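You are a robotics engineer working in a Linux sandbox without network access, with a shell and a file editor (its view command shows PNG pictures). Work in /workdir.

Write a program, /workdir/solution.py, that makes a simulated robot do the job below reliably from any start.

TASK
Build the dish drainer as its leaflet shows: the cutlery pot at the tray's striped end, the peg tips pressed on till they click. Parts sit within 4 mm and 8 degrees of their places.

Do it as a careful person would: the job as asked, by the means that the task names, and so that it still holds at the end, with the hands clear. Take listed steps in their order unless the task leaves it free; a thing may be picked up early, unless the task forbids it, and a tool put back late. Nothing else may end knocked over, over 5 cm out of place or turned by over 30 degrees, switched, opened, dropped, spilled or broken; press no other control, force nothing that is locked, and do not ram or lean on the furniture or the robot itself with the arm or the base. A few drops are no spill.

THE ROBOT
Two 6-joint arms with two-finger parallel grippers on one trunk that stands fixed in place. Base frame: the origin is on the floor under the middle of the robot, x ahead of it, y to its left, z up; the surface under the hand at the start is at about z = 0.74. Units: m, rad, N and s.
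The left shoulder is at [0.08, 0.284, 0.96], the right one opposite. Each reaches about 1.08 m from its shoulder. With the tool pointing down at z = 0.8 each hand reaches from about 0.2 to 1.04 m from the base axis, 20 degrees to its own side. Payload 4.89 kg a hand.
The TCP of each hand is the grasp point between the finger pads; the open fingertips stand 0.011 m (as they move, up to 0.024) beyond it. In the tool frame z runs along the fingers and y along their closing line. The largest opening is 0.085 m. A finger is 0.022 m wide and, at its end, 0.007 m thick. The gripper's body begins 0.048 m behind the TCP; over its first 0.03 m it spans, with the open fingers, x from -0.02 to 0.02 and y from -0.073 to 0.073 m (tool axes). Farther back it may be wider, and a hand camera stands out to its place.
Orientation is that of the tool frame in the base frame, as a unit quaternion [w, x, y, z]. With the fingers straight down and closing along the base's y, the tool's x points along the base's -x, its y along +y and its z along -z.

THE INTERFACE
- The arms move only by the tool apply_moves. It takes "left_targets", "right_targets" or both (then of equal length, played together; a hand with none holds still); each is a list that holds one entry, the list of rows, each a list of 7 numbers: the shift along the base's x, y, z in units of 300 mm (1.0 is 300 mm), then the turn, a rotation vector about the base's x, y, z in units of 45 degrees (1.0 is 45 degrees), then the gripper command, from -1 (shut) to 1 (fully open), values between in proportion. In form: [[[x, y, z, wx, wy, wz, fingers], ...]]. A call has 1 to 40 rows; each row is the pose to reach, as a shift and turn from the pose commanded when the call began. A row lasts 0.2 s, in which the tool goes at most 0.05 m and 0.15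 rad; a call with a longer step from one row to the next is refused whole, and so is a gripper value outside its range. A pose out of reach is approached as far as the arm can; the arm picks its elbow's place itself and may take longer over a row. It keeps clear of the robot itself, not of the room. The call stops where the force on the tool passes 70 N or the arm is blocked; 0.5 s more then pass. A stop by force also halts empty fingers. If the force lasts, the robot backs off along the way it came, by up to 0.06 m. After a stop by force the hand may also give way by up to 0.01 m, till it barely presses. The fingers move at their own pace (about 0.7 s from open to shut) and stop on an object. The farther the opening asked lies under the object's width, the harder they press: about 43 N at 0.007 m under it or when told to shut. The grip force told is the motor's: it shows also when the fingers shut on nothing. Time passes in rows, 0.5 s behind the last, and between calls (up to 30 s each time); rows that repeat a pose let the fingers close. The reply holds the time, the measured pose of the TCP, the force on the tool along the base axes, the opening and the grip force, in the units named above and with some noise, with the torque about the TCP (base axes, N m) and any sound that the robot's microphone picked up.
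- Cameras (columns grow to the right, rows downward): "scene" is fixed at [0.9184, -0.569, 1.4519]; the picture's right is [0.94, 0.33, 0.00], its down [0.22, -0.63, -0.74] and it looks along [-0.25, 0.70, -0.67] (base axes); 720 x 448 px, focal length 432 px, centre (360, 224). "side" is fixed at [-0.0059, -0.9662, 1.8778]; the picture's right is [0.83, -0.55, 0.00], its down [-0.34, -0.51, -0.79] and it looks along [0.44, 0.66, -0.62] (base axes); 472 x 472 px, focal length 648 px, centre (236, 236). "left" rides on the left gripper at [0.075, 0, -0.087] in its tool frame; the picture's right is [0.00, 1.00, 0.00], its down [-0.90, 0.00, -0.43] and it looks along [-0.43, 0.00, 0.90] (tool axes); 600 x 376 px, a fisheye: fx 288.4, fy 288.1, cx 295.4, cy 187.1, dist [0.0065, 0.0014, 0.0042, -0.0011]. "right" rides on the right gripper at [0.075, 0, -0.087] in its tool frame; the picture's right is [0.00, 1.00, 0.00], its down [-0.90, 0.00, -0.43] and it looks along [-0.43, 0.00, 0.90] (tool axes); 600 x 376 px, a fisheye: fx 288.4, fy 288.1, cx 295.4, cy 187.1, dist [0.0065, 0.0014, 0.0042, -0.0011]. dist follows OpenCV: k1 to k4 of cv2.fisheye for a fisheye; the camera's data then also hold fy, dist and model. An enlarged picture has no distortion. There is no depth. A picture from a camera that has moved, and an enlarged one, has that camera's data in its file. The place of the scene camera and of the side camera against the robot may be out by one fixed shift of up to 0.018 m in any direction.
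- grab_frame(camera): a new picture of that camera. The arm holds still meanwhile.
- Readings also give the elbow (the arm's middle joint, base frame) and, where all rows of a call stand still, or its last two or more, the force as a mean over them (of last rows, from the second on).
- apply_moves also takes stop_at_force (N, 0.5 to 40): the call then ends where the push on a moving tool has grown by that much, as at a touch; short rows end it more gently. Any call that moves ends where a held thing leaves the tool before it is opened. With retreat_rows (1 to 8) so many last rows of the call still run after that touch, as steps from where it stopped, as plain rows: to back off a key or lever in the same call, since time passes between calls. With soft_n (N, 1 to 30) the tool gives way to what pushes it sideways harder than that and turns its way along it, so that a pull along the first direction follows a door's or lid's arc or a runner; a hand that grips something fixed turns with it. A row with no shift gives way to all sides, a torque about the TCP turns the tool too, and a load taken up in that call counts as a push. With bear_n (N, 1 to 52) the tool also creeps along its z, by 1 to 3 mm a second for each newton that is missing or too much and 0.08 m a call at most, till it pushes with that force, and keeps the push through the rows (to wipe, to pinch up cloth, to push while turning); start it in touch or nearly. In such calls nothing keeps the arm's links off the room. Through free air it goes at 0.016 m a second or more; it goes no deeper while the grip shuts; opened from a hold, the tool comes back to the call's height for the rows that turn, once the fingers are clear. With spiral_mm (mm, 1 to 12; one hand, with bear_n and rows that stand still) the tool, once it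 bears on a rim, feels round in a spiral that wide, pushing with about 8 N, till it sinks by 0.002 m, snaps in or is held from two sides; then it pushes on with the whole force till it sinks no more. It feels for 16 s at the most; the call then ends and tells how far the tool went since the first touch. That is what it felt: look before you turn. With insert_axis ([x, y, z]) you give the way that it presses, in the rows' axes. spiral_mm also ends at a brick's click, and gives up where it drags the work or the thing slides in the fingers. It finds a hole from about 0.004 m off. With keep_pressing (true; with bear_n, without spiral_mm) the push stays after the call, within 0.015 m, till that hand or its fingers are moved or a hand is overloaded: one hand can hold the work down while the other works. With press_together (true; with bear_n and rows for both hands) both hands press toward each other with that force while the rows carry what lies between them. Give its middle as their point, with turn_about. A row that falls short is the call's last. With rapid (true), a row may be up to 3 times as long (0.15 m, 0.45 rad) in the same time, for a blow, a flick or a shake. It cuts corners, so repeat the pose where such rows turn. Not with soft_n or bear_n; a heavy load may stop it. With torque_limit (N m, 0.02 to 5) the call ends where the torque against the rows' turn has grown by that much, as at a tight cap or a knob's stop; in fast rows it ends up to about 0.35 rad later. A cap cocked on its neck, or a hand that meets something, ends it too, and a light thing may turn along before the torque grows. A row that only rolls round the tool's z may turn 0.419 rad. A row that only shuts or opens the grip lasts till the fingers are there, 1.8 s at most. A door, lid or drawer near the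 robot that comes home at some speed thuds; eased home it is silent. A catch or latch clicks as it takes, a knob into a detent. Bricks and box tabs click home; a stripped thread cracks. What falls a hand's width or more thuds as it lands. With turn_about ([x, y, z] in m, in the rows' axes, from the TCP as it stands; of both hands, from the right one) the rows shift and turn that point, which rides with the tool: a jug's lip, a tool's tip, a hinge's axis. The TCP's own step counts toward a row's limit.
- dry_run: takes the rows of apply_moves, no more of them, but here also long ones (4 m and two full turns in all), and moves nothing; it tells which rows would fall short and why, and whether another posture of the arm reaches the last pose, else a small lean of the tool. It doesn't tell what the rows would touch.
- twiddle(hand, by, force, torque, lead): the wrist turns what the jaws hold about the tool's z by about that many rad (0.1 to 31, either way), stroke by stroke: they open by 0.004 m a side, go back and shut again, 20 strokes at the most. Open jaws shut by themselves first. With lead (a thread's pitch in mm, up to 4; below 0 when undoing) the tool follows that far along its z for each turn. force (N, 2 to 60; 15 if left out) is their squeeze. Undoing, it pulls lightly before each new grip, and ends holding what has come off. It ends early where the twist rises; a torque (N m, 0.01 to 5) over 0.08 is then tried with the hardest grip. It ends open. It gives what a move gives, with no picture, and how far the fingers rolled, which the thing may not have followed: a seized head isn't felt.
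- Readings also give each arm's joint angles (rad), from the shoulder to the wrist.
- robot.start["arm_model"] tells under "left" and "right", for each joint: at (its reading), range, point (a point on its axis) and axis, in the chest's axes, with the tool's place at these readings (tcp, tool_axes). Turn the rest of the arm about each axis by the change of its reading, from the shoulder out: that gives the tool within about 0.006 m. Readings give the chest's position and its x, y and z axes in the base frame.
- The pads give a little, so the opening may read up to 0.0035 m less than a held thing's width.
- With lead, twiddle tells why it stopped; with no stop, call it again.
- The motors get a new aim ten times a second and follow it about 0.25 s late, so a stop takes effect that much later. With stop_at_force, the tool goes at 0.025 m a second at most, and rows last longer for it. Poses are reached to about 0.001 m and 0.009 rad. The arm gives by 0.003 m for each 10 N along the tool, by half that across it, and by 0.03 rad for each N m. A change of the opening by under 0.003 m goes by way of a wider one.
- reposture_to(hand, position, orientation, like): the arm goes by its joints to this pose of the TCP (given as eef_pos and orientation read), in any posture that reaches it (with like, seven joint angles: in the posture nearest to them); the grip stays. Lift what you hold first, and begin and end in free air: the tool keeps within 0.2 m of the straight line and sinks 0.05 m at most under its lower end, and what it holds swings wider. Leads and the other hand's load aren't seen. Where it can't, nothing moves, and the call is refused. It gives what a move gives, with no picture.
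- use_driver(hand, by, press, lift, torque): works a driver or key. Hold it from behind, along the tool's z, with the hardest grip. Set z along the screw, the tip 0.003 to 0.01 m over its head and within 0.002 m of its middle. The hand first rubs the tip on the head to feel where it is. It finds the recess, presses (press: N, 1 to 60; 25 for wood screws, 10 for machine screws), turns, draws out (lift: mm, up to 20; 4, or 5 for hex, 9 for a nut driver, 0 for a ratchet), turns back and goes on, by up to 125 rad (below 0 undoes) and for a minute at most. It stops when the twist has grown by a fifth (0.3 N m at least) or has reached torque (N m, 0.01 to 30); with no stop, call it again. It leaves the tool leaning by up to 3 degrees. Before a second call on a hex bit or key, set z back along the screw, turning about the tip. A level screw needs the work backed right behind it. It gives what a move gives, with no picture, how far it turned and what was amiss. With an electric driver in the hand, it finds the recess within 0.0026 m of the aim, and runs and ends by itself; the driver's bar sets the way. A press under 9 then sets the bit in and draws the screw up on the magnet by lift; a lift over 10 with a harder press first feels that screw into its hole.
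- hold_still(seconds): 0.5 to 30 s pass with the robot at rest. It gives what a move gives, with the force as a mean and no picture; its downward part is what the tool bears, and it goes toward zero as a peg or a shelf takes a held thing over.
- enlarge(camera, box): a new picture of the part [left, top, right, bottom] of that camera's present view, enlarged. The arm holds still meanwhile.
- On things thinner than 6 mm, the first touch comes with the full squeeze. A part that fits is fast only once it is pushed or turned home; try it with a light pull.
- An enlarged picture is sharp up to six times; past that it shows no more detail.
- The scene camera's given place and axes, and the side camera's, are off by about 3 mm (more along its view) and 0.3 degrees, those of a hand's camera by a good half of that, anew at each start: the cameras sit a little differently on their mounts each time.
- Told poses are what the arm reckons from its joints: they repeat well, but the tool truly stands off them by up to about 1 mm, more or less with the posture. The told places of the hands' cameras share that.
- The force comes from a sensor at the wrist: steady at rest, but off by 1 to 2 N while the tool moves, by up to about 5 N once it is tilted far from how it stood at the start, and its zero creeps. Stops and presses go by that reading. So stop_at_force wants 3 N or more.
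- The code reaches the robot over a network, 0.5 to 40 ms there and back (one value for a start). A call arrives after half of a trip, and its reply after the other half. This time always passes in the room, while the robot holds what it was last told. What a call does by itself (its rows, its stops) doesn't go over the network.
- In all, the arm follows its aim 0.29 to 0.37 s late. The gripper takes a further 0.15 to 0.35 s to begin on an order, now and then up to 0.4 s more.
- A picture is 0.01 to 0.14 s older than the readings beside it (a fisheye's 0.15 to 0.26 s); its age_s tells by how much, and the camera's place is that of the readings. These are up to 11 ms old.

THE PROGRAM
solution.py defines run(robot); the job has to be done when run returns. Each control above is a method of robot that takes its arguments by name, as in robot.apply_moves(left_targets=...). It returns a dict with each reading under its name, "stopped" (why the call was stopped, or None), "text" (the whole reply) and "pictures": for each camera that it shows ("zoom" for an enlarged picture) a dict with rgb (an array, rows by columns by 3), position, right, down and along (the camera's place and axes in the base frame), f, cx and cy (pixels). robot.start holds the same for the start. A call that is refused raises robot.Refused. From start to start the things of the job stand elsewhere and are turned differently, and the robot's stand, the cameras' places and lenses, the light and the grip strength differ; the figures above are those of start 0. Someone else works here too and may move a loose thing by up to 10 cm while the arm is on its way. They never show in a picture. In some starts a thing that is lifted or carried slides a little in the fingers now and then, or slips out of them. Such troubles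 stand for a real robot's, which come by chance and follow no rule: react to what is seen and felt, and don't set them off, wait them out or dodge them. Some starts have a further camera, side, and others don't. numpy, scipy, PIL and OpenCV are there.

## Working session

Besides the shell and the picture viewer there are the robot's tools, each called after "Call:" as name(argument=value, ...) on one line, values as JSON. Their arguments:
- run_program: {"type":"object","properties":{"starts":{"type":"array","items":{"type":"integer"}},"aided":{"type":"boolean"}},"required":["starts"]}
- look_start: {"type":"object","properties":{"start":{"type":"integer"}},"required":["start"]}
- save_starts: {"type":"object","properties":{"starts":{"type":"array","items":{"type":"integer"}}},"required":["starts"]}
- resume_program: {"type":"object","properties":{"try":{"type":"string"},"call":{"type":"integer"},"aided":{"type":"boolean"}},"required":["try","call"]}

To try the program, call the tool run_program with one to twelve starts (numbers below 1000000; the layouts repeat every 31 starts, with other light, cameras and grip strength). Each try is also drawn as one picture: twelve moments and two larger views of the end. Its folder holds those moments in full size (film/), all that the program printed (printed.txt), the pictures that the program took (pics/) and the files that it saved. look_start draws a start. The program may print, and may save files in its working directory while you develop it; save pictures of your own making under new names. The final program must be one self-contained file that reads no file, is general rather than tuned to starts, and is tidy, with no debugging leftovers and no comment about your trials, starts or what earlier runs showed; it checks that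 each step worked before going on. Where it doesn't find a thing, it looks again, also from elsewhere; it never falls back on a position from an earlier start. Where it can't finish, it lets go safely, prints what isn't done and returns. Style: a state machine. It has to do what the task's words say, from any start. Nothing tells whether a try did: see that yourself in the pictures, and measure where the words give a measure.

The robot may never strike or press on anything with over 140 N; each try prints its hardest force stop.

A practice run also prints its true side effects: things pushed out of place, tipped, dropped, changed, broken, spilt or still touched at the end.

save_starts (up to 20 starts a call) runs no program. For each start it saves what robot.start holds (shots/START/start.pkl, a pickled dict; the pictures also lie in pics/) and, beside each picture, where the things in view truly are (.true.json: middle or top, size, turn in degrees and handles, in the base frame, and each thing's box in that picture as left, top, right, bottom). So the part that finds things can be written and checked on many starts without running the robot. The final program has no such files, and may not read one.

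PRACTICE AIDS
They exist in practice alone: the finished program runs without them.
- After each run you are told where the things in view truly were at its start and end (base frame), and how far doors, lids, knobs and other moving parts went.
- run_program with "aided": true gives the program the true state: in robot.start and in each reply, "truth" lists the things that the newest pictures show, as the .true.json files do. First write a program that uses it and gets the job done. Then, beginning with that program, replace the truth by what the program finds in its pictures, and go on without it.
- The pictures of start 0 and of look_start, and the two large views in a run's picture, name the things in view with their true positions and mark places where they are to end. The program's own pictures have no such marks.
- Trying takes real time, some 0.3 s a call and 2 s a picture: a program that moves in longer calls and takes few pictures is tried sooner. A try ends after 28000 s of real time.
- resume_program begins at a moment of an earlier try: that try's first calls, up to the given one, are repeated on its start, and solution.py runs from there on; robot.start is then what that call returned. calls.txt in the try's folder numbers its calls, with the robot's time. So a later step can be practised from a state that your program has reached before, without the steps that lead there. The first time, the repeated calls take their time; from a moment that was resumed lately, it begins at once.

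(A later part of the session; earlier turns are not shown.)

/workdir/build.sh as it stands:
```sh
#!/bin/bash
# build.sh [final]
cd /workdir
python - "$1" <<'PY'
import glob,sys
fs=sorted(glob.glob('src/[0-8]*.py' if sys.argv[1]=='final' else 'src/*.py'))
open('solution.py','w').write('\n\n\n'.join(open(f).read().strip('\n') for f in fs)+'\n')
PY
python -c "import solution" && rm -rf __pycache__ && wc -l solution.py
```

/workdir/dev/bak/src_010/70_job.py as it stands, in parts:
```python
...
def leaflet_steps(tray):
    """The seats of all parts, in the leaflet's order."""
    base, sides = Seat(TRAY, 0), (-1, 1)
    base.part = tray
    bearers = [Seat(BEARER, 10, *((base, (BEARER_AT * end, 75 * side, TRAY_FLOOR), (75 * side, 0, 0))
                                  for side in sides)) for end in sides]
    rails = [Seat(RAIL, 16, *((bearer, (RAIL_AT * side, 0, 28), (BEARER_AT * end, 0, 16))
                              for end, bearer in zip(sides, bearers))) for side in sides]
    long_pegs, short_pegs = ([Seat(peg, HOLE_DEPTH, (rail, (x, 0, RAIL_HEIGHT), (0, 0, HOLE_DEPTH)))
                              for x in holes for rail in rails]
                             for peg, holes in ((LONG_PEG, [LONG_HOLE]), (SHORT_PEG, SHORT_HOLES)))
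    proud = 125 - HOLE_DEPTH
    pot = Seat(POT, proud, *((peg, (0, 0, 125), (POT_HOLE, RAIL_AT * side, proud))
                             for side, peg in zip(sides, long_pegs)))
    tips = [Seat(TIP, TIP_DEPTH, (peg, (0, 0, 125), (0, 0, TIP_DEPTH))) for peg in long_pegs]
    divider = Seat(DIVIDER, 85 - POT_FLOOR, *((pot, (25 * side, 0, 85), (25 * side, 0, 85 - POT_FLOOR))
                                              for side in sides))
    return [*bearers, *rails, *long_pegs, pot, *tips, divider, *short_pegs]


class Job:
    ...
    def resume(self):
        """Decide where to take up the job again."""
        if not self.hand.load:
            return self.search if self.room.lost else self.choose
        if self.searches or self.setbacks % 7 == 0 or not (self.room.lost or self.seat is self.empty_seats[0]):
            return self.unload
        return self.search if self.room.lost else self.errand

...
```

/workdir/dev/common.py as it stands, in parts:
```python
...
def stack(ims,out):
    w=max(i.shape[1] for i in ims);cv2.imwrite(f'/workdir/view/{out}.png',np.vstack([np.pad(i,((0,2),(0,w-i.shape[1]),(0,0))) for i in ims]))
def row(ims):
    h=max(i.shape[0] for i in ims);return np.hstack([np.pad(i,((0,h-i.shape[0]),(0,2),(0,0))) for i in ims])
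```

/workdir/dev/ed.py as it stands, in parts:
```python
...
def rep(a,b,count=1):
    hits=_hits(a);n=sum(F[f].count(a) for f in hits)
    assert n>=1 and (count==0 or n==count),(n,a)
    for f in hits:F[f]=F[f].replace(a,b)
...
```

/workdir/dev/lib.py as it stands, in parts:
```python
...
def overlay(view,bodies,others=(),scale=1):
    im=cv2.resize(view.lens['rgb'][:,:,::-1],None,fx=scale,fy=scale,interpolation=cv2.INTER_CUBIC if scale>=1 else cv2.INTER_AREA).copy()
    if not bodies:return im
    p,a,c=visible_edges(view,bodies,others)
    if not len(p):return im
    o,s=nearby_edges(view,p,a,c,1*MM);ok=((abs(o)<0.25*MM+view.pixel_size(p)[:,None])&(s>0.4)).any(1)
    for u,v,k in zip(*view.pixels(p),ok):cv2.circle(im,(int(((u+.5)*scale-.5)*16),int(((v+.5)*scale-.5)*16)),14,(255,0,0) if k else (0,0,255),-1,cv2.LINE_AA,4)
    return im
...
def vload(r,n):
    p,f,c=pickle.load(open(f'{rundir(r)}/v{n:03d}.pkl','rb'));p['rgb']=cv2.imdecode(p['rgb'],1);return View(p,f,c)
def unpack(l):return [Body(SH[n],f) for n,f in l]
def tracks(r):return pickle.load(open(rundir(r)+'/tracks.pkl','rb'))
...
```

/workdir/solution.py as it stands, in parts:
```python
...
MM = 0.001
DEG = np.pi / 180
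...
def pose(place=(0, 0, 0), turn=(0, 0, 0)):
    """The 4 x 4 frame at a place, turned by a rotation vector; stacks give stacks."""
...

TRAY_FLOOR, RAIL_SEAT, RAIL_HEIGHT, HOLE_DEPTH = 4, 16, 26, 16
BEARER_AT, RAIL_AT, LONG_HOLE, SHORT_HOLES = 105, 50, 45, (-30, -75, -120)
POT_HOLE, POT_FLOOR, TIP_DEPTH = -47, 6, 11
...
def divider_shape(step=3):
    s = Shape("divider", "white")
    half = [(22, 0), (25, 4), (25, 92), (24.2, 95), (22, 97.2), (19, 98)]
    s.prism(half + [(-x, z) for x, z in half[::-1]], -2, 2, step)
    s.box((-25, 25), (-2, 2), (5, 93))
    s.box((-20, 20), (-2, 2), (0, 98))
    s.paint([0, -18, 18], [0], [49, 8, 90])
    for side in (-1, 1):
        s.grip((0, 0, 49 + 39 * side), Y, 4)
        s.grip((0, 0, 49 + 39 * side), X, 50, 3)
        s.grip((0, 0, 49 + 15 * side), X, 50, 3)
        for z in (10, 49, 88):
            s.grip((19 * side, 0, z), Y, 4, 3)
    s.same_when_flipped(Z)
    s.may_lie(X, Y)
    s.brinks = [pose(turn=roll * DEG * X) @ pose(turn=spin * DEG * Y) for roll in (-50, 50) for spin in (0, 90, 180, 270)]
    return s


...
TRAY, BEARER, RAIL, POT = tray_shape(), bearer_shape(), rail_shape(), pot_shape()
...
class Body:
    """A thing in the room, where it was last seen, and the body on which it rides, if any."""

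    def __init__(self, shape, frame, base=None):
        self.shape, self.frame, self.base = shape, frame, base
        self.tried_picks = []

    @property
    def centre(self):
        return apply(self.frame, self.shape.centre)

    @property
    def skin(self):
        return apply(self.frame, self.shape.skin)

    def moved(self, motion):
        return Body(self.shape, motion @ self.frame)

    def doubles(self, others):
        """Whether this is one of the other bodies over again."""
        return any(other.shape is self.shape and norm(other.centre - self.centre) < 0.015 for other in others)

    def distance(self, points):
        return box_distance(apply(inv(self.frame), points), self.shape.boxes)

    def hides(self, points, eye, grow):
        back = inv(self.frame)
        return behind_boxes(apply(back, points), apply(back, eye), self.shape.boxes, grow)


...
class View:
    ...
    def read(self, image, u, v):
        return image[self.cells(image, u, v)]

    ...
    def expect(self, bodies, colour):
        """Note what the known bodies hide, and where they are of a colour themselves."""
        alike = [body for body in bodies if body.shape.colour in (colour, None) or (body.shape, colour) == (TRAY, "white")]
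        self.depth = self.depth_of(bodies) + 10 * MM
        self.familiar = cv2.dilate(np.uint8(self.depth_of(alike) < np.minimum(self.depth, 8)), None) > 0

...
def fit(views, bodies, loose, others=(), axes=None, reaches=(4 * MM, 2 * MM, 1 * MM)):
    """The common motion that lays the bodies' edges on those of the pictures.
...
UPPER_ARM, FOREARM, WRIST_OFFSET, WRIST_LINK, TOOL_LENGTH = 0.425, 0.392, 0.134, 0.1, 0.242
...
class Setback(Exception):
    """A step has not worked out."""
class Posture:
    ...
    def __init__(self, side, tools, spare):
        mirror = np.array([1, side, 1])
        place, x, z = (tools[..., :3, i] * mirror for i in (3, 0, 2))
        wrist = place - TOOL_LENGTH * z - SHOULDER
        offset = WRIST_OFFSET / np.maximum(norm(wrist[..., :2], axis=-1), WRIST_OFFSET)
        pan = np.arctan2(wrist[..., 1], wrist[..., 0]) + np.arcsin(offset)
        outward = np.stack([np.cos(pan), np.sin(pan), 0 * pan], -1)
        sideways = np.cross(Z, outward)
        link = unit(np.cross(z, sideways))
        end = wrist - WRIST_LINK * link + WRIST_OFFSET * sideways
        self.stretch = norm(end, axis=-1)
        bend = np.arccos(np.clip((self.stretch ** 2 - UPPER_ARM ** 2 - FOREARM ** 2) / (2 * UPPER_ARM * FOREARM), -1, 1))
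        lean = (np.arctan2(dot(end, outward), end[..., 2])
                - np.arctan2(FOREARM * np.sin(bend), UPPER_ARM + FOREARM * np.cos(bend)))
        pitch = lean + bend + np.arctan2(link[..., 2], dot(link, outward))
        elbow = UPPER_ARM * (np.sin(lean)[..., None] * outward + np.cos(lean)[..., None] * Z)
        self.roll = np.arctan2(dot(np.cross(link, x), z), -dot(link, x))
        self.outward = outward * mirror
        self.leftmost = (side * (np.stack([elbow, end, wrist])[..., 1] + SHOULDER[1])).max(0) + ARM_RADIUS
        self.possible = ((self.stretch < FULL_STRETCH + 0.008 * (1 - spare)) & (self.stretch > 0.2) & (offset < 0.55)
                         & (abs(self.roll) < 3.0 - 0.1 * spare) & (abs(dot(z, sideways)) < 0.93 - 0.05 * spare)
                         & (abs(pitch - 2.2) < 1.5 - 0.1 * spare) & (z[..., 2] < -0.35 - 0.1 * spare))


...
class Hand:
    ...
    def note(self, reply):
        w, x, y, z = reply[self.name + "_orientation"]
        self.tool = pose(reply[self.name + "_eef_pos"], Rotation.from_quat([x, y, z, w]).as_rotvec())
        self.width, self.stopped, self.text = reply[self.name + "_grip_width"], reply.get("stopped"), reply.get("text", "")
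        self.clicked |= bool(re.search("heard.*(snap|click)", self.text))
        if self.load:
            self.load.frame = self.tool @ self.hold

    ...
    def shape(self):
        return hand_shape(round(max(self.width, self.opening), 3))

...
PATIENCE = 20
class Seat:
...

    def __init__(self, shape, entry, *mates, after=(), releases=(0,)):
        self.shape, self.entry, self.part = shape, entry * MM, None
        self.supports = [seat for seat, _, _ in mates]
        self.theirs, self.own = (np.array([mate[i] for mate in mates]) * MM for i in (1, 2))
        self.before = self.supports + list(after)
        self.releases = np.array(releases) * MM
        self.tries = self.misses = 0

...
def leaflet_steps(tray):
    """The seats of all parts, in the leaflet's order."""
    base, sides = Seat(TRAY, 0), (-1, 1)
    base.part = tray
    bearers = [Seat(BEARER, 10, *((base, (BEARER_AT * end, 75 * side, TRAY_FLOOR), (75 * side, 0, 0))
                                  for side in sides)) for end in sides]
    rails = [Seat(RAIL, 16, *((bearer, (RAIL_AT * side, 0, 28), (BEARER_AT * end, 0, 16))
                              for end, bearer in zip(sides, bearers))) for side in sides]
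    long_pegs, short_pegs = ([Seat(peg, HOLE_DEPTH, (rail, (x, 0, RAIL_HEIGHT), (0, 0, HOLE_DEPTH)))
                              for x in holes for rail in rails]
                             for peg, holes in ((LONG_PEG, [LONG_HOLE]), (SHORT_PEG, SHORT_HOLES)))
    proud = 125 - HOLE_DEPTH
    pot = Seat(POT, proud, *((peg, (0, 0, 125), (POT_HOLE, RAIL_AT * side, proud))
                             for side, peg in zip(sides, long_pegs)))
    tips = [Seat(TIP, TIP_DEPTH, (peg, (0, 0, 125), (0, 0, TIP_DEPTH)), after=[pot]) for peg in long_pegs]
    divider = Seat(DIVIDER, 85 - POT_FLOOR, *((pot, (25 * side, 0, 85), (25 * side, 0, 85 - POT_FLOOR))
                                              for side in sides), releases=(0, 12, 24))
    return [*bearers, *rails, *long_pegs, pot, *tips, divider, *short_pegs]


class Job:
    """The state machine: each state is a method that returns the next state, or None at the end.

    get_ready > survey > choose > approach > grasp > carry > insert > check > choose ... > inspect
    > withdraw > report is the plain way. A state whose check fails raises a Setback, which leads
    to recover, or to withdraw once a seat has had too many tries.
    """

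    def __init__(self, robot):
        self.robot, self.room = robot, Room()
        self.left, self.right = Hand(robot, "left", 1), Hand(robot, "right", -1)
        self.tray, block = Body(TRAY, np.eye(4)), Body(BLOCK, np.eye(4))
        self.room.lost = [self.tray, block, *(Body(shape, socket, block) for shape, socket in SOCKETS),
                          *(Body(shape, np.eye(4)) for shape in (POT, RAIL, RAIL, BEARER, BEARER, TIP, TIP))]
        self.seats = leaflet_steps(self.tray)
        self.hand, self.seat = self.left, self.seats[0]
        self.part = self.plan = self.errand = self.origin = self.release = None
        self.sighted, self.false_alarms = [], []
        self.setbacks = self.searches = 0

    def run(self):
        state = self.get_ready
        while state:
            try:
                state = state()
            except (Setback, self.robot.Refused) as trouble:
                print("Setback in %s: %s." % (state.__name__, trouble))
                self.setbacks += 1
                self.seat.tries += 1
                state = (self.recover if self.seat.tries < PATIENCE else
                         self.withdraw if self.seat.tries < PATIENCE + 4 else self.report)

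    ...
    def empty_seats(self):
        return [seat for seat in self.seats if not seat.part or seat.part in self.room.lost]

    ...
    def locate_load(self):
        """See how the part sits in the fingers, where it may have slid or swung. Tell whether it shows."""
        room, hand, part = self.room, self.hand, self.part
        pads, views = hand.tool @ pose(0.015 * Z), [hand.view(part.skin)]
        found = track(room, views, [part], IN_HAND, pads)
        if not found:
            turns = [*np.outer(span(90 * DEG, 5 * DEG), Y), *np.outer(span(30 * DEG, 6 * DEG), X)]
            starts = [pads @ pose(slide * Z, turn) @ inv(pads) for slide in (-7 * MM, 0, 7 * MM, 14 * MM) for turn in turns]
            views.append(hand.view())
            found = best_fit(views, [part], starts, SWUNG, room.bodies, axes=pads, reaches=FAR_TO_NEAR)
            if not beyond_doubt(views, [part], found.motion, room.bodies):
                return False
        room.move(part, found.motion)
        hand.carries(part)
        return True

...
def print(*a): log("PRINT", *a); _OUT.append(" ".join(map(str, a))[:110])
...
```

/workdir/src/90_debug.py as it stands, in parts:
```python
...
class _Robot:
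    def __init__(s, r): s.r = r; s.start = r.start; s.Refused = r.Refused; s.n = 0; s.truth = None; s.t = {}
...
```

```bash
cd /workdir && sed -n 281,540p src/70_job.py
```

```text
        """Raise both hands, and learn how their cameras sit on them."""
        for self.hand in (self.left, self.right):
            for offset in ELSEWHERE:
                self.travel(downward((PARKING + 0.08 * offset) * (1, self.hand.side, 1)))
                if self.hand.calibrate():
                    break
        return self.survey

    def survey(self):
        """Find the table's bounds and all things of the kit."""
        room, views = self.room, self.look_over_table()
        if room.front is None and not find_surroundings(room, views):
            raise Setback("the table's edges do not show")
        for body in [body for body in room.lost if not body.base]:
            frames = standing_frames(room, views, body.shape, room.places())
            for frame in sightings(room, views, body, frames, ON_TABLE)[:1]:
                room.regain(body, frame)
        if room.lost:
            raise Setback("the %s does not show" % self.missing.shape.name)
        room.level = np.median([body.frame[2, 3] for body in room.bodies if not body.base])
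        return self.choose

    def choose(self):
        """Decide how to fill the leaflet's next seat. Only a part that stays out of reach is put off."""
        if not self.ready_seats:
            return self.withdraw if self.empty_seats else self.inspect
        seat = self.seat = self.ready_seats[0]
        seat.tries += 1
        for plan, errand in self.errands():
            if plan:
                self.plan, self.part, self.errand, self.origin = plan, plan.part, errand, None
                return self.approach
        seat.tries += 1
        if seat.tries > PATIENCE / 3:
            self.seats.sort(key=lambda other: other is seat)
        self.room.lose(self.spare_parts[0])
        raise Setback("no hand can get at the %s" % seat.shape.name)

    def approach(self):
        """Bring the open hand over the part, and see exactly where that lies."""
        plan, part, before = self.plan, self.part, self.part.frame
        self.use(plan.hand)
        self.hand.opening = plan.grip.opening
        self.travel(plan.pick @ pose(-STANDOFF * Z))
        self.locate([part], part.skin)
        self.plan = plan._replace(pick=part.frame @ inv(before) @ plan.pick)
        if norm((self.plan.pick - plan.pick)[:3, 3]) > 8 * MM or norm(turn_between(before, part.frame)) > 6 * DEG:
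            return self.choose
        if self.errand in (self.draw_tray, self.drag_out):
            return self.errand
        return self.check if self.seat.holds(part) else self.grasp

    def draw_tray(self):
        """Slide the tray by its rim to where both hands reach all of it."""
        hand, tray = self.hand, self.tray
        self.take_hold()
        start = hand.tool
        hand.feel_to(shifted(start, (self.plan.goal - tray.frame)[:3, 3] * (1, 1, 0)), 15, step=0.02)
        self.room.move(tray, pose((hand.tool - start)[:3, 3] * (1, 1, 0)))
        hand.let_go()
        self.locate([tray], tray.skin)
        return self.choose

    def drag_out(self):
        """Slide a flat part into the open, with a light press of the shut fingers."""
        hand, plan, part = self.hand, self.plan, self.part
        part.tried_picks.append(plan.pick)
        hand.follow(plan.pick @ pose(-0.02 * Z))
        hand.feel_to(plan.pick @ pose(0.01 * Z), 4, step=1.5 * MM)
        start, shift = hand.tool, (plan.goal - part.frame)[:3, 3] * (1, 1, 0)
        hand.play(in_steps([start, start, start, shifted(start, shift)], 8 * MM), bear_n=5, insert_axis=[0, 0, -1])
        self.room.move(part, pose((hand.tool - start)[:3, 3]))
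        hand.follow(hand.tool @ pose(-STANDOFF * Z), step=0.02)
        hand.open_to(0.04)
        self.locate([part], part.skin)
        return self.choose

    def grasp(self):
        """Grip the part and lift it."""
        hand, part = self.hand, self.part
        self.take_hold()
        self.origin, part.frame = part.frame, hand.tool @ self.plan.hold
        part.base, hand.clicked = None, False
        hand.carries(part)
        hand.follow(shifted(hand.tool, 0.03 * Z), step=8 * MM)
        return self.errand

    def set_aside(self):
        """Lay the part down where it can be gripped better."""
        self.put_down(self.plan.goal)
        self.locate([self.part], self.part.skin)
        return self.choose

    def carry(self):
        """Take the part over its seat, and look closely at both."""
        room, hand, seat = self.room, self.hand, self.seat
        marks = np.vstack([seat.points + way * 8 * MM for way in (X, Y, -X, -Y)])
        above = shifted(seat.frame, (seat.entry + 0.02) * Z + 0.03 * self.elsewhere)
        self.travel(room.viewpoint(hand, above @ inv(hand.hold), marks))
        if not self.locate_load():
            if abs(hand.width - hand.held_width) > 1.5 * MM:
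                return self.unload
            raise Setback("the %s does not show in the hand" % seat.shape.name)
        self.locate(list(dict.fromkeys(support.part for support in seat.supports)),
                    np.vstack([seat.points + way * 0.04 for way in (X, Y, -X, -Y, -Z)]))
        for self.release in seat.releases:
            if room.can_place(hand, shifted(seat.frame, self.release * Z), seat.entry - self.release + 0.02):
                return self.insert
        return self.unload

    def insert(self):
        """Lower the part into its seat by feel, and press it home."""
        hand, seat = self.hand, self.seat
        aim = 1.1 * MM * ELSEWHERE[max(0, seat.misses - 1) % len(ELSEWHERE)]
        mouth, home = (shifted(seat.frame, aim + height * Z) @ inv(hand.hold) for height in (seat.entry, self.release))
        hand.follow(shifted(mouth, 0.02 * Z), step=0.02)
        if hand.feel_to(shifted(mouth, 4 * MM * Z), 7):
            if not hand.feel_to(shifted(mouth, -6 * MM * Z), 7, 1.5 * MM) or hand.height_over(mouth) > -4 * MM:
                hand.press_down(10)
        if hand.height_over(mouth) < -4 * MM:
            hand.feel_to(shifted(home, -1 * MM * Z), 10, step=2 * MM if seat.entry < 0.03 else 4.5 * MM)
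            if not self.release:
                hand.press_down(12 if seat.shape is TIP else 9)
        high = hand.height_over(home)
        if not (-5 * MM < high < min(seat.entry / 2, 7 * MM) or hand.clicked):
            seat.misses += 1
            hand.follow(shifted(mouth, 0.02 * Z), step=8 * MM)
            raise Setback("the %s stopped %+.0f mm from its seat" % (seat.shape.name, high / MM))
        hand.let_go()
        return self.check

    def check(self):
        """See that the part sits where it belongs."""
        seat, part = self.seat, self.part
        part.frame, part.base = seat.frame, self.tray
        self.locate([part], part.skin)
        if seat.shape is TIP and not self.hand.clicked:
            return self.press_tip
        if not seat.holds(part):
            raise Setback("the %s sits askew" % part.shape.name)
        seat.part, self.setbacks = part, 0
        return self.choose

    def press_tip(self):
        """Press harder on a tip that has not clicked, with the ends of the shut fingers."""
        hand = self.hand
        touch = downward(apply(self.part.frame, TIP.size[2] * Z) + fingertip(0) * Z)
        hand.open_to(0)
        self.travel(shifted(touch, 0.01 * Z))
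        hand.feel_to(shifted(touch, -6 * MM * Z), 5, step=1.5 * MM)
        hand.press_down(35)
        hand.follow(shifted(touch, 0.035 * Z), step=0.02)
        hand.open_to(self.plan.grip.opening)
        if not hand.clicked:
            print("A tip was pressed on hard, but no click was heard.")
        hand.clicked = True
        return self.check

    def inspect(self):
        """Look over the whole drainer once more."""
        self.review(self.look_round(self.tray.centre), [seat.part for seat in self.top_seats])
        return self.withdraw

    def recover(self):
        """After a setback, see what the hand still holds, and get it clear if it is empty."""
        hand = self.hand
        if not self.plan:
            return self.get_ready if self.room.front is None else self.survey
        if hand.dropped:
            self.room.lose(hand.load)
            self.room.lower_to_table(hand.load)
        if self.part.base is self.tray and not any(seat.part is self.part for seat in self.seats):
            self.part.base = None
        if hand.dropped or not hand.load:
            hand.let_go()
        return self.resume

    def resume(self):
        """Decide where to take up the job again."""
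        if not self.hand.load:
            return self.search if self.room.lost else self.choose
        if self.searches or self.setbacks % 7 == 0 or not (self.room.lost or self.seat in self.ready_seats):
            return self.unload
        return self.search if self.room.lost else self.errand

    def unload(self):
        """Put down a part that cannot go to its seat for now, or not as it is held."""
        self.put_down(self.room.unloading(self.hand))
        self.locate([self.part], self.part.skin)
        return self.resume

    def search(self):
        """Look for a missing thing: round where it was and all over the table, by turns."""
        room, body = self.room, self.missing
        self.searches += 1
        if self.searches % 2:
            views, places = self.look_round(body.centre), room.places(body.centre)
            self.refresh(views)
        else:
            views, places = self.look_over_table(), room.places()
        for view in views:
            view.expect(room.bodies, body.shape.colour)
        guesses = [body.frame]
        if body is self.part and self.origin is not None:
            guesses += [*shifted(self.seat.frame, np.outer([0, 0.5, 1], self.seat.entry * Z)), self.origin]
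        guesses = [frame for frame in guesses if not gone(room, views, Body(body.shape, frame))]
        if len(body.shape.rests) > 1:
            frames = lying_frames(room, views, body.shape, places) + propped_frames(room, views, body.shape, places)
            seen = sightings(room, views, body, frames, TUMBLED)
        else:
            seen = sightings(room, views, body, standing_frames(room, views, body.shape, places), ON_TABLE)
        self.sighted = seen[:1] + guesses + seen[1:12]
        return self.confirm

    def confirm(self):
        """Look closely at the likeliest sighting of the missing thing."""
        room, body = self.room, self.missing
        if not self.sighted:
            raise Setback("the %s does not show" % body.shape.name)
        first = Body(body.shape, self.sighted[0])
        alike = [norm(apply(frame, body.shape.centre) - first.centre) < 0.03 for frame in self.sighted]
        starts = [frame @ inv(body.frame) for frame, same in zip(self.sighted, alike) if same]
        self.sighted = [frame for frame, same in zip(self.sighted, alike) if not same]
        views, group = self.look_round(first.centre, first), room.group(body)
        found = best_fit(views, group, starts, room.leeway(first), room.bodies, reaches=FAR_TO_NEAR)
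        starts = [motion @ found.motion for motion in look_alikes(body.moved(found.motion))]
        found = best_fit(views, group, starts, room.leeway(first), room.bodies, reaches=FAR_TO_NEAR[1:])
        if not beyond_doubt(views, group, found.motion, room.bodies):
            return self.confirm
        if norm(body.moved(found.motion).centre - body.centre) < 4 * MM:
            self.false_alarms.append(body)
        room.regain(body, found.motion @ body.frame)
        if body.shape is DIVIDER:
            tell_ends(room, views, body)
        self.searches = 0
        for seat in self.seats:
            if seat.part is body:
                stays = seat.holds(body) or seat not in self.top_seats
                seat.part, body.base = (body, self.tray) if stays else (None, None)
        return self.resume

    def withdraw(self):
        """Put down what is held, and take the hands clear."""
        hand = self.hand
        if hand.load and not hand.dropped:
            self.put_down(self.room.unloading(hand))
        if not hand.opening:
            hand.let_go()
        self.park()
        return self.report

    def report(self):
        """Say what is not done, if anything."""
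        undone = [seat.shape.name for seat in self.empty_seats]
        print("Not done, still to be fitted: %s." % ", ".join(undone) if undone else "The drainer is built.")


def run(robot):
    Job(robot).run()
```

```bash
cd /workdir && awk 'length>120 {print FILENAME": "FNR": "length}' src/[0-8]*.py; ./build.sh final; python - <<'E'
import ast,re,collections
s=open('/workdir/solution.py').read()
t=ast.parse(s)
names=collections.Counter(re.findall(r'[A-Za-z_]\w*',s))
for n in ast.walk(t):
    if isinstance(n,(ast.FunctionDef,ast.ClassDef)) and names[n.name]<2: print('unused def',n.name)
    if isinstance(n,ast.Name) and isinstance(n.ctx,ast.Store) and names[n.id]<2: print('unused name',n.id,n.lineno)
    if isinstance(n,ast.Attribute) and isinstance(n.ctx,ast.Store) and names[n.attr]<2: print('unused attr',n.attr,n.lineno)
for f in ast.walk(t):
    if isinstance(f,ast.FunctionDef):
        st={n.id for n in ast.walk(f) if isinstance(n,ast.Name) and isinstance(n.ctx,ast.Store)}|{a.arg for a in f.args.args}
        ld={n.id for n in ast.walk(f) if isinstance(n,ast.Name) and isinstance(n.ctx,ast.Load)}
        for v in st-ld-{'_','self'}: print('unused local',f.name,v)
E
python -m pyflakes solution.py 2>&1 | head; grep -n -i "truth\|debug\|trial\|start [0-9]\|open(\|pickle" solution.py
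```

```text
src/20_shapes.py: 266: 122
src/30_vision.py: 65: 123
src/40_arms.py: 26: 121
src/40_arms.py: 69: 123
src/70_job.py: 219: 124
2033 solution.py
unused name RAIL_SEAT 236
python3.13: No module named pyflakes
```

```bash
cd /workdir && grep -n "askew" runs/018_start68/log.txt; n=$(grep -n "askew" runs/018_start68/log.txt | head -1 | cut -d: -f1); sed -n "$((n-32)),$((n+30))p" runs/018_start68/log.txt | cut -c1-220
```

```text
88:PRINT Setback in check: the bearer sits askew.
     c48 t102 l n6  [540.1  68.3 824.3] F [-0.3 -0.2 -0.5] w85.3 g0
CHECK bearer
   track#3 v19 tray(1) share 0.99 n97 d[ 0.1  0.2 -0.1] t[-0. -0.  0.] -> [641.4  37.8 740.5] r[-16.7   0.    0. ]
   track#4 v19 bearer(1) share 0.96 n328 d[-0.4 -0.4 -0. ] t[ 0.  -0.  -0.1] -> [540.4  67.7 744.5] r[73.1 -0.  -0. ]
   OFF [-0.5  0.3 -0. ] r[-0.1 -0.  -0. ]
CHOOSE 
   plan bearer left cost 6.5 grip [ 0.   0.  27.5] tilt 30 carry 0.1s goal [741.9   7.6 744.5] r[73.3  0.   0. ]
APPROACH bearer
     c51 t108 l n22  [654.5 443.5 817.6] F [ 0.1 -0.2  0.4] w85.3 g0
     c52 t110 l n7  [665.2 481.8 816.3] F [-0.2 -0.2  1.1] w85.3 g0
   track#5 v21 bearer(1) share 0.97 n396 d[-0.5 -0.9 -0. ] t[-0.   0.  -0.3] -> [651.8 505.9 740.4] r[27.4  0.   0. ]
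GRASP bearer
     c55 t111 l n4  [659.9 490.1 799.5] F [-0.7  0.  -0.9] w85.3 g0
     c56 t114 l n8 stop_a=8 [654.  502.7 773.5] F [-0.3 -1.   0.9] w85.3 g0
     c57 t116 l n4  [654.5 502.5 776.9] F [-0.9 -1.4  5.4] w72.8 g37
     c58 t118 l n7  [653.2 503.2 803.9] F [-0.6 -0.4  0. ] w72.8 g36
CARRY bearer
     c59 t123 l n22  [727.   75.4 833.7] F [-1.1  1.4 -2.2] w72.8 g37
     c60 t126 l n8  [739.1   9.  807.3] F [-0.5  0.3 -1.2] w72.8 g36
   track#6 v22 bearer(1) share 0.98 n162 d[ 1.9 -0.5 -3.4] t[0.2 0.2 0. ] -> [743.9   7.3 770.9] r[73.2  0.4  0.3]
   track#7 v24 tray(2) share 1.00 n133 d[-0.3 -0.3 -0.2] t[ 0.   0.  -0.1] -> [641.1  37.5 740.3] r[-16.9   0.    0. ]
INSERT bearer
     c64 t127 l n4  [737.3   8.1 810.2] F [-0.6  0.9 -1. ] w72.8 g37
     c65 t129 l n4 stop_a=7 [736.6   8.7 795.4] F [-1.2  0.4 -0.3] w72.8 g37
     c66 t131 l n8 stop_a=7 [736.2   8.6 784.8] F [0.7 0.4 0.3] w72.8 g36
     c67 t132 l n3 stop_a=10 [736.6   8.6 780.8] F [-0.5 -0.2  2.5] w72.8 g37
     c68 t134 l n4 bear_n=9 [736.7   8.5 780.7] F [-2.1  1.8  8.8] w72.8 g37
     c69 t136 l n4  [736.7   8.6 780.8] F [-0.4  0.9 -0.3] w85.3 g0
     c70 t138 l n6  [712.6  15.3 819.2] F [-0.1  0.9 -1.1] w85.3 g0
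CHECK bearer
   track#8 v26 tray(2) share 1.00 n77 d[-3.4  1.4  0.1] t[ 0. -0. -0.] -> [637.7  38.9 740.4] r[-16.9   0.    0. ]
   track#9 v26 bearer(1) share 0.98 n324 d[ 3.5 -1.1  0.1] t[ 0.   0.  -0.1] -> [741.7   7.3 744.5] r[73. -0.  0.]
PRINT Setback in check: the bearer sits askew.
RECOVER bearer
     c73 t140 l n4  [712.6  15.3 819.2] F [ 0.   0.6 -1.4] w85.3 g0
     c74 t141 l n6  [688.5  22.7 862.3] F [-0.2  0.  -1. ] w85.3 g0
RESUME bearer
CHOOSE 
   plan bearer left cost 0.4 grip [ 0.  0. 19.] tilt 0 carry 0.0s goal [738.2   8.4 744.4] r[73.1  0.   0. ]
APPROACH bearer
     c75 t147 l n22  [741.9   8.  829. ] F [-0.5 -0.3  0.1] w34.7 g0
   track#10 v28 bearer(1) share 0.92 n294 d[ 0.2 -0.7  0. ] t[ 0.1 -0.   0.2] -> [741.9   6.6 744.6] r[73.2 -0.1  0. ]
GRASP bearer
     c78 t149 l n4  [741.8   6.3 809. ] F [ 0.2 -0.3  0. ] w34.7 g0
     c79 t151 l n8 stop_a=8 [742.    6.3 778.7] F [-0.2 -0.3 -0.4] w34.7 g0
     c80 t153 l n4  [741.9   6.3 778.3] F [ 0.1 -0.2 -0.5] w22.1 g37
     c81 t155 l n7  [741.6   6.4 808.3] F [ 0.1  0.2 -0.8] w22.1 g36
CARRY bearer
     c82 t158 l n10  [683.   -1.5 868.5] F [ 0.4  0.2 -1.4] w22.1 g37
   track#11 v29 bearer(1) share 0.98 n86 d[0.  0.  0.3] t[-0.5  0.1  0.1] -> [682.9  -1.7 834.6] r[73.5  0.8  0. ]
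   track#12 v31 tray(2) share 0.98 n438 d[ 3.6 -1.8 -0.1] t[-0.  -0.   0.1] -> [641.3  37.2 740.4] r[-16.8   0.    0. ]
INSERT bearer
     c86 t160 l n8  [742.2   6.4 808.7] F [-0.4  0.2 -0.2] w22.1 g37
     c87 t162 l n5 stop_a=7 [742.1   6.7 792.5] F [0.  0.  0.3] w22.1 g36
     c88 t164 l n7 stop_a=7 [741.3   6.2 782.2] F [ 0.2  0.4 -1.3] w22.1 g37
     c89 t165 l n3 stop_a=10 [741.8   7.  778.3] F [-0.2 -0.3  1.7] w22.1 g37
     c90 t167 l n4 bear_n=9 [742.    6.9 778.2] F [-2.2  0.4  9.6] w22.1 g37
     c91 t169 l n4  [741.8   7.  778.3] F [ 0.5 -0.2 -0.2] w35.4 g0
     c92 t171 l n6  [741.7   7.  823.6] F [ 0.2 -0.6  0.2] w35.4 g0
CHECK bearer
   track#13 v33 tray(2) share 0.96 n395 d[ 0.1 -0.1 -0.2] t[-0. -0.  0.] -> [641.4  37.1 740.1] r[-16.8  -0.    0. ]
   track#14 v33 bearer(1) share 0.97 n292 d[-0.   0.5  0.1] t[-0.   0.   0.2] -> [741.9   7.3 744.2] r[73.5  0.  -0. ]
   OFF [0.5 0.2 0.1] r[ 0.2  0.  -0. ]
```

```bash
cd /workdir && cat dev/tr.py | head -40; cd dev && OMP_NUM_THREADS=1 python tr.py 018_start68 1 8
```

```text
# tr.py RUN scale idx[f]...  -> view/a.png ; suffix f = fisheye view
import sys;sys.path.insert(0,'/workdir/dev')
from lib import *
r=sys.argv[1];sc=float(sys.argv[2]);T=tracks(r);ims=[]
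for a in sys.argv[3:]:
    if ':' in a:r,a=a.split(':');T=tracks(r)
    t=T[int(a.rstrip('f'))];v=vload(r,t[0][0 if a.endswith('f') else -1]);B=unpack(t[1]);O=unpack(t[2])
    if t[5]:B=[b.moved(t[5][0]) for b in B]
    im=overlay(v,B,O,sc);cv2.putText(im,r+':'+a,(4,16),0,0.55,(255,0,255),1);ims.append(im)
n=int(1850/(600*sc));stack([row(ims[i:i+n]) for i in range(0,len(ims),n)],'a')
```

View /workdir/view/a.png

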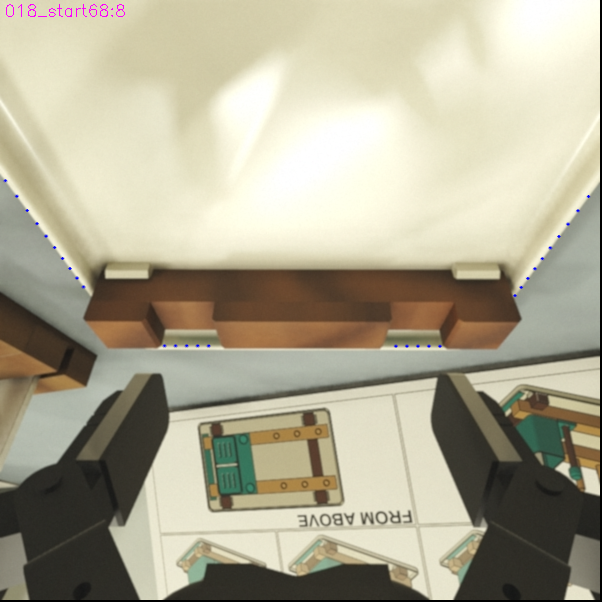

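```bash
cd /workdir/dev && cat lib.py; cat > t68.py <<'E'
from lib import *
import solution as S
r='018_start68';T=tracks(r);t=T[8]
vs=[vload(r,n) for n in t[0]];B=unpack(t[1]);O=unpack(t[2])
for re_ in [(2*S.MM,1.5*S.MM,S.MM),S.FAR_TO_NEAR]:
    f=S.fit(vs,B,t[3],O,reaches=re_);print(f.share,f.seen,(B[0].moved(f.motion).centre-B[0].centre)*1000)
ims=[overlay(vs[0],B,O,1.5),overlay(vs[0],[b.moved(t[5][0]) for b in B],O,1.5)]
stack([row(ims)],'b')
E
OMP_NUM_THREADS=1 python t68.py
```

```text
import glob,sys
sys.path.insert(0,'/workdir/dev')
from common import load,truth,stack,row,ortho,ticks,plane
import pickle,json
for _f in sorted(glob.glob('/workdir/src/[0-8]*.py')):exec(compile(open(_f).read(),_f,'exec'))
np.set_printoptions(precision=2,suppress=True,linewidth=170)
def overlay(view,bodies,others=(),scale=1):
    im=cv2.resize(view.lens['rgb'][:,:,::-1],None,fx=scale,fy=scale,interpolation=cv2.INTER_CUBIC if scale>=1 else cv2.INTER_AREA).copy()
    if not bodies:return im
    p,a,c=visible_edges(view,bodies,others)
    if not len(p):return im
    o,s=nearby_edges(view,p,a,c,1*MM);ok=((abs(o)<0.25*MM+view.pixel_size(p)[:,None])&(s>0.4)).any(1)
    for u,v,k in zip(*view.pixels(p),ok):cv2.circle(im,(int(((u+.5)*scale-.5)*16),int(((v+.5)*scale-.5)*16)),14,(255,0,0) if k else (0,0,255),-1,cv2.LINE_AA,4)
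    return im
def resid(view,body,others=(),reach=1.5*MM):
    p,a,c=visible_edges(view,[body],others);o,s=nearby_edges(view,p,a,c,reach)
    b=(s*np.exp(-0.5*(o/(reach*.6))**2)).argmax(1);r=np.arange(len(p))
    return apply(inv(body.frame),p),rotate(inv(body.frame),c),o[r,b],s[r,b]
def true_bodies(things):
    out=[]
    for t in things:
        f=pose((*t['centre'][:2],t['foot_top_z'][0]),t['yaw']*DEG*Z);n=t['name']
        S={'enamel drainer tray':TRAY,'notched bearer':BEARER,'drilled rail':RAIL,'cutlery pot':POT,'peg tip':TIP,'short peg':SHORT_PEG,'long peg':LONG_PEG,'pot divider':DIVIDER}.get(n)
        if S is None:continue
        if S is BEARER:f=f@pose(turn=np.pi/2*Z)
        if S is POT:f=f@pose((0.0165,0,0))
        if S is DIVIDER:out.append(Body(BLOCK,pose((t['centre'][0]-0.105,t['centre'][1],0.74))))
        out.append(Body(S,f))
    return out
def show(f):return f'{f[:3,3]*1000} rot {Rotation.from_matrix(f[:3,:3]).as_euler("ZYX")/DEG}'
SH={s.name:s for s in(TRAY,BEARER,RAIL,POT,TIP,DIVIDER,SHORT_PEG,LONG_PEG,BLOCK,LEAFLET)}
def rundir(r):return glob.glob(f'/workdir/runs/{r}')[0] if 'start' in r else sorted(glob.glob(f'/workdir/runs/*_start{r}'))[-1]
def vload(r,n):
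    p,f,c=pickle.load(open(f'{rundir(r)}/v{n:03d}.pkl','rb'));p['rgb']=cv2.imdecode(p['rgb'],1);return View(p,f,c)
def unpack(l):return [Body(SH[n],f) for n,f in l]
def tracks(r):return pickle.load(open(rundir(r)+'/tracks.pkl','rb'))
def face(v,frame,o,ex,ey,hx,hy,res):
    xs=np.arange(-hx,hx+res/2,res);ys=np.arange(hy,-hy-res/2,-res);A,B=np.meshgrid(xs,ys)
    P=apply(frame,((np.array(o)+A.reshape(-1,1)*ex+B.reshape(-1,1)*ey)*MM));u,w=v.pixels(P)
    return ticks(cv2.remap(v.lens['rgb'],np.float32(u).reshape(A.shape),np.float32(w).reshape(A.shape),cv2.INTER_CUBIC)[:,:,::-1].copy(),hx*MM,hy*MM,res*MM,0.002,5)
def tracked(r,i):
    t=tracks(r)[i];return vload(r,t[0][-1]),unpack(t[1])[0].moved(t[5][0])
1.0 77 [-3.39  1.39  0.12]
0.9939328559380887 79 [-3.4   1.39  0.12]
```

```bash
cd /workdir; ls view | head -60; ls runs | head -5; ls runs/001_start0/pics | head -20
```

```text
a.png
b.png
layouts.png
sc0.png
sc1.png
003_start2
004_start2
005_start2
006_start16
006_start6ls: cannot access 'runs/001_start0/pics': No such file or directory
```

```bash
cd /workdir/dev && cat > lf.py <<'E'
from lib import *
r='016_start41'
ims=[cv2.resize(vload(r,n).lens['rgb'][::-1,::-1,::-1],None,fx=1.5,fy=1.5,interpolation=cv2.INTER_CUBIC) for n in (9,12)]
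stack([row(ims)],'a')
E
python lf.py
```

```text
(no output)
```

View /workdir/view/a.png

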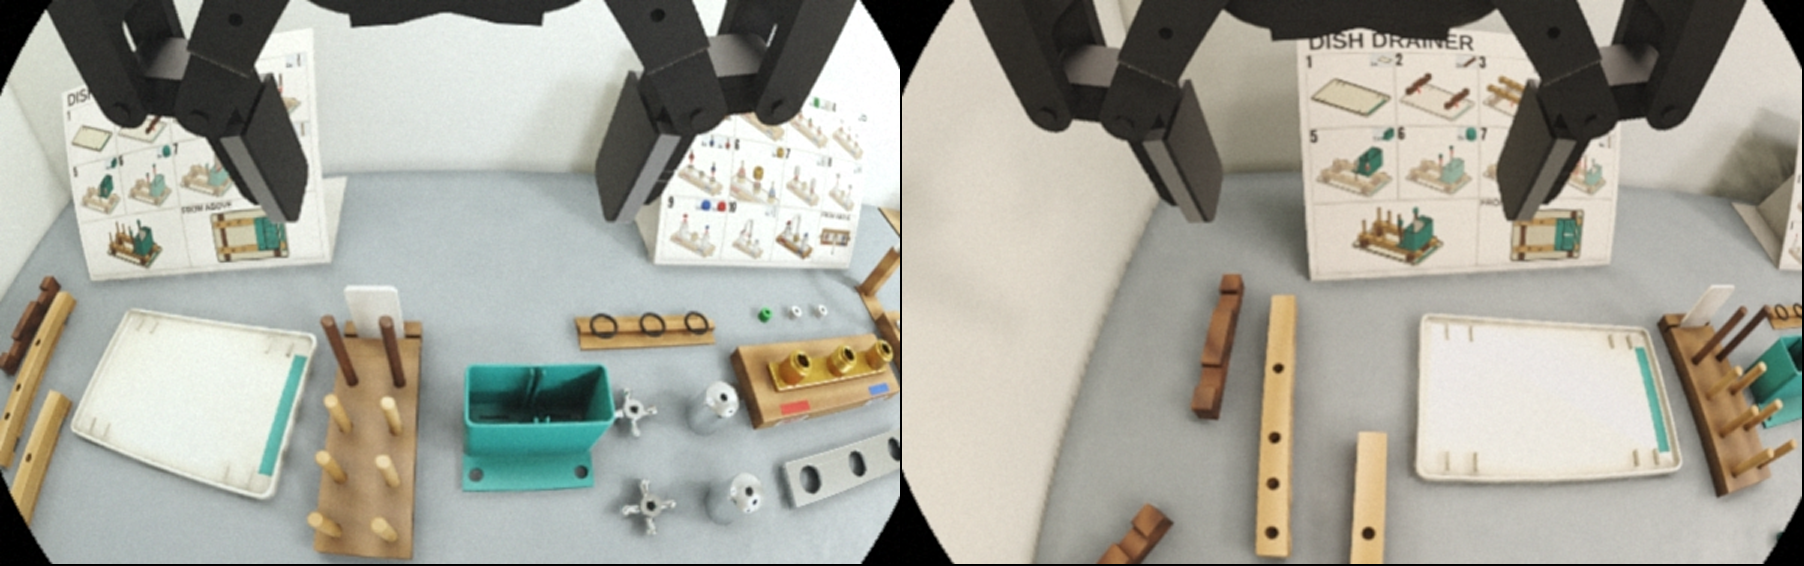

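```bash
cd /workdir/dev && cat ed.py && python - <<'E'
from ed import *
rep('''    def __init__(self, shape, entry, *mates, after=(), releases=(0,)):''','''    def __init__(self, shape, entry, *mates, releases=(0,)):''')
rep('''        self.before = self.supports + list(after)
''','')
rep('''(0, 0, TIP_DEPTH)), after=[pot]) for peg''','''(0, 0, TIP_DEPTH))) for peg''')
rep('''    @property
    def ready_seats(self):
        empty = self.empty_seats
        return [seat for seat in empty if seat.tries < PATIENCE and not any(other in empty for other in seat.before)]

''','')
rep('''        """Decide how to fill the leaflet's next seat. Only a part that stays out of reach is put off."""
        if not self.ready_seats:
            return self.withdraw if self.empty_seats else self.inspect
        seat = self.seat = self.ready_seats[0]
        seat.tries += 1
''','''        """Decide how to fill the leaflet's next seat."""
        if not self.empty_seats:
            return self.inspect
        seat = self.seat = self.empty_seats[0]
        if seat.tries >= PATIENCE:
            return self.withdraw
        seat.tries += 1
''')
rep('''        seat.tries += 1
        if seat.tries > PATIENCE / 3:
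            self.seats.sort(key=lambda other: other is seat)
        self.room.lose''','''        seat.tries += 1
        self.room.lose''')
rep('''not (self.room.lost or self.seat in self.ready_seats):''','''not (self.room.lost or self.seat is self.empty_seats[0]):''')
rep('''    > withdraw > report is the plain way. A state whose check fails raises a Setback, which leads
    to recover, or to withdraw once a seat has had too many tries.''','''    > withdraw > report is the plain way. A state whose check fails raises a Setback. That, like a
    refused call or any other fault, leads to recover, or to withdraw once a seat has had too many tries.''')
rep('''            except (Setback, self.robot.Refused) as trouble:''','''            except Exception as trouble:''')
rep('''TRAY_FLOOR, RAIL_SEAT, RAIL_HEIGHT, HOLE_DEPTH = 4, 16, 26, 16''','''TRAY_FLOOR, RAIL_HEIGHT, HOLE_DEPTH = 4, 26, 16''')
rep('''    s.brinks = [pose(turn=roll * DEG * X) @ pose(turn=spin * DEG * Y) for roll in (-50, 50) for spin in (0, 90, 180, 270)]''',
'''    s.brinks = [pose(turn=roll * DEG * X) @ pose(turn=spin * DEG * Y)
                for roll in (-50, 50) for spin in (0, 90, 180, 270)]''')
rep('''        alike = [body for body in bodies if body.shape.colour in (colour, None) or (body.shape, colour) == (TRAY, "white")]''',
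'''        alike = [body for body in bodies
                 if body.shape.colour in (colour, None) or (body.shape is TRAY and colour == "white")]''')
rep('''        bend = np.arccos(np.clip((self.stretch ** 2 - UPPER_ARM ** 2 - FOREARM ** 2) / (2 * UPPER_ARM * FOREARM), -1, 1))''',
'''        cosine = (self.stretch ** 2 - UPPER_ARM ** 2 - FOREARM ** 2) / (2 * UPPER_ARM * FOREARM)
        bend = np.arccos(np.clip(cosine, -1, 1))''')
rep('''        self.width, self.stopped, self.text = reply[self.name + "_grip_width"], reply.get("stopped"), reply.get("text", "")''',
'''        self.width = reply[self.name + "_grip_width"]
        self.stopped, self.text = reply.get("stopped"), reply.get("text", "")''')
rep('''            starts = [pads @ pose(slide * Z, turn) @ inv(pads) for slide in (-7 * MM, 0, 7 * MM, 14 * MM) for turn in turns]''',
'''            starts = [pads @ pose(slide * MM * Z, turn) @ inv(pads) for slide in (-7, 0, 7, 14) for turn in turns]''')
E
cd /workdir; grep -n "ready_seats\|\.before" src/*.py dev/sim.py; sed -i 's/^FORCE = .*/FORCE = {}/' src/90_debug.py; ./build.sh final; awk 'length>120' solution.py; cat dev/sim.py | head -70
```

```text
# transactional edit helpers: nothing is written unless the whole script passes
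import glob,atexit,sys
F={f:open(f).read() for f in sorted(glob.glob('/workdir/src/*.py'))};_bad=[]
_h=sys.excepthook
def _hook(*a):_bad.append(1);print('EDIT FAILED (nothing written):',str(a[1])[:300])
sys.excepthook=_hook
atexit.register(lambda:_bad or [open(f,'w').write(t) for f,t in F.items()])
def _hits(a):
    h=[f for f in F if a in F[f]];m=[f for f in h if 'debug' not in f];return m or h
def rep(a,b,count=1):
    hits=_hits(a);n=sum(F[f].count(a) for f in hits)
    assert n>=1 and (count==0 or n==count),(n,a)
    for f in hits:F[f]=F[f].replace(a,b)
def between(a,z,b):
    hits=_hits(a);assert len(hits)==1,(hits,a)
    t=F[hits[0]];assert t.count(a)==1,a;i=t.index(a);assert not z or z in t[i+len(a):],('end',z);j=t.index(z,i+len(a)) if z else len(t);F[hits[0]]=t[:i]+b+t[j:]
2031 solution.py
# offline planning check on true layouts (no robot, no pictures)
import sys,time;sys.path.insert(0,'/workdir/dev')
from lib import *
W=pickle.load(open('dev/walls.pkl','rb'))
class Fake:
    Refused=KeyError
    def __init__(s,st):s.start=st
    def grab_frame(s,camera):return s.start
def sim(s,perturb=None):
    st=pickle.load(open(f'shots/{s}/start.pkl','rb'));j=Job(Fake(st));R=j.room;B=true_bodies(truth(s));R.lost=[]
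    blk=[b for b in B if b.shape is BLOCK][0]
    for b in B:
        if b.shape is TRAY:j.tray.frame=b.frame;b=j.tray
        if b.shape in(SHORT_PEG,LONG_PEG,DIVIDER):b.base=blk
        R.bodies.append(b)
    tip=R.all(TIP)[0];R.bodies.append(Body(TIP,shifted(tip.frame,(-0.05,-0.05,0))))
    R.wall,R.front,L=W[s]
    if s in(1,13):R.front={1:0.22,13:0.3}[s]
    if s in(1,6,20,23,28):L=pose((R.front+0.62,0.1,0.74))
    if s==8:R.front=0.33
    R.bodies.append(Body(LEAFLET,L));o=[];t0=time.time()
    if perturb:perturb(R)
    def go(h,g):
        w=R.route(h,g);P=h.posture(np.array(w))
        if (P.stretch>0.812).any() or (abs(P.roll)>3.0).any():o.append('!reach')
        h.tool=g
        if h.load:h.load.frame=g@h.hold
    for h in(j.left,j.right):h.tool=downward(PARKING*(1,h.side,1))
    try:
      for it in range(30):
        if j.choose()!=j.approach:break
        p=j.plan;h=p.hand;part=j.part;tilt=angle(p.pick[:3,2],-Z)/DEG
        if part is j.tray:o.append('tray%s'%((p.goal-part.frame)[:2,3]*100).round())
        elif tilt>1 or (j.errand==j.set_aside) or p.cost>1.4:o.append('%s%s:%s%.0f°c%.0f'%('RELAY ' if (j.errand==j.set_aside) else '',part.shape.name[:4],h.name[0],tilt,p.cost))
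        h.opening=h.width=p.grip.opening;go(h,p.pick@pose(-STANDOFF*Z));hold=p.hold
        if part is not j.tray:
            part.base=None;h.load,h.hold=part,hold;h.opening=0;h.width=p.grip.width;h.tool=shifted(p.pick,0.03*Z);go(h,shifted(p.goal,((0 if (j.errand==j.set_aside) else j.seat.entry)+0.025)*Z)@inv(hold));h.load=None
            if not (j.errand==j.set_aside):j.seat.part=part;part.base=j.tray
        R.move(part,(part.shape.fallen(p.goal) if j.errand==j.set_aside else p.goal)@inv(part.frame));h.tool=p.goal@inv(hold)@pose(-STANDOFF*Z)
    except Setback as e:o.append('FAIL %s (%s)'%(e,j.part.shape.name))
    print(s,sum(bool(x.part) for x in j.seats),*o,'%.0fs'%(time.time()-t0),flush=True)
if __name__=='__main__':
    for s in eval(sys.argv[1]):sim(s)
```

```bash
cd /workdir/dev && python - <<'E'
from ed import *
rep('''        self.setbacks = self.searches = 0
''','''        self.setbacks = self.searches = self.silent_tips = 0
''')
rep('''        if not hand.clicked:
            print("A tip was pressed on hard, but no click was heard.")
        hand.clicked = True
''','''        self.silent_tips += not hand.clicked
        hand.clicked = True
''')
rep('''        undone = [seat.shape.name for seat in self.empty_seats]
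        print("Not done, still to be fitted: %s." % ", ".join(undone) if undone else "The drainer is built.")''',
'''        undone = ["a %s is not fitted" % seat.shape.name for seat in self.empty_seats]
        undone += ["a tip has not clicked, though it was pressed hard"] * self.silent_tips
        print("Not done: %s." % "; ".join(undone) if undone else "The drainer is built.")''')
E
cd /workdir; ./build.sh final; (OMP_NUM_THREADS=1 python dev/sim.py "range(0,31,2)" > /tmp/s0.txt 2>&1 & OMP_NUM_THREADS=1 python dev/sim.py "range(1,31,2)" > /tmp/s1.txt 2>&1; wait); cat /tmp/s0.txt /tmp/s1.txt | cut -d' ' -f1,2 | tr '\n' ';'; grep -c "FAIL\|reach" /tmp/s0.txt /tmp/s1.txt; cp -r src dev/bak/src_019; cp solution.py dev/bak/final_019.py; md5sum solution.py
```

```text
2031 solution.py
0 16;2 16;4 16;6 16;8 16;10 16;12 16;14 16;16 16;18 16;20 16;22 16;24 16;26 16;28 16;30 16;1 16;3 16;5 16;7 16;9 16;11 16;13 16;15 16;17 16;19 16;21 16;23 16;25 16;27 16;29 16;/tmp/s0.txt:0
/tmp/s1.txt:0
919de7d2a285a6c1b9dbfb10192e4945  solution.py
```

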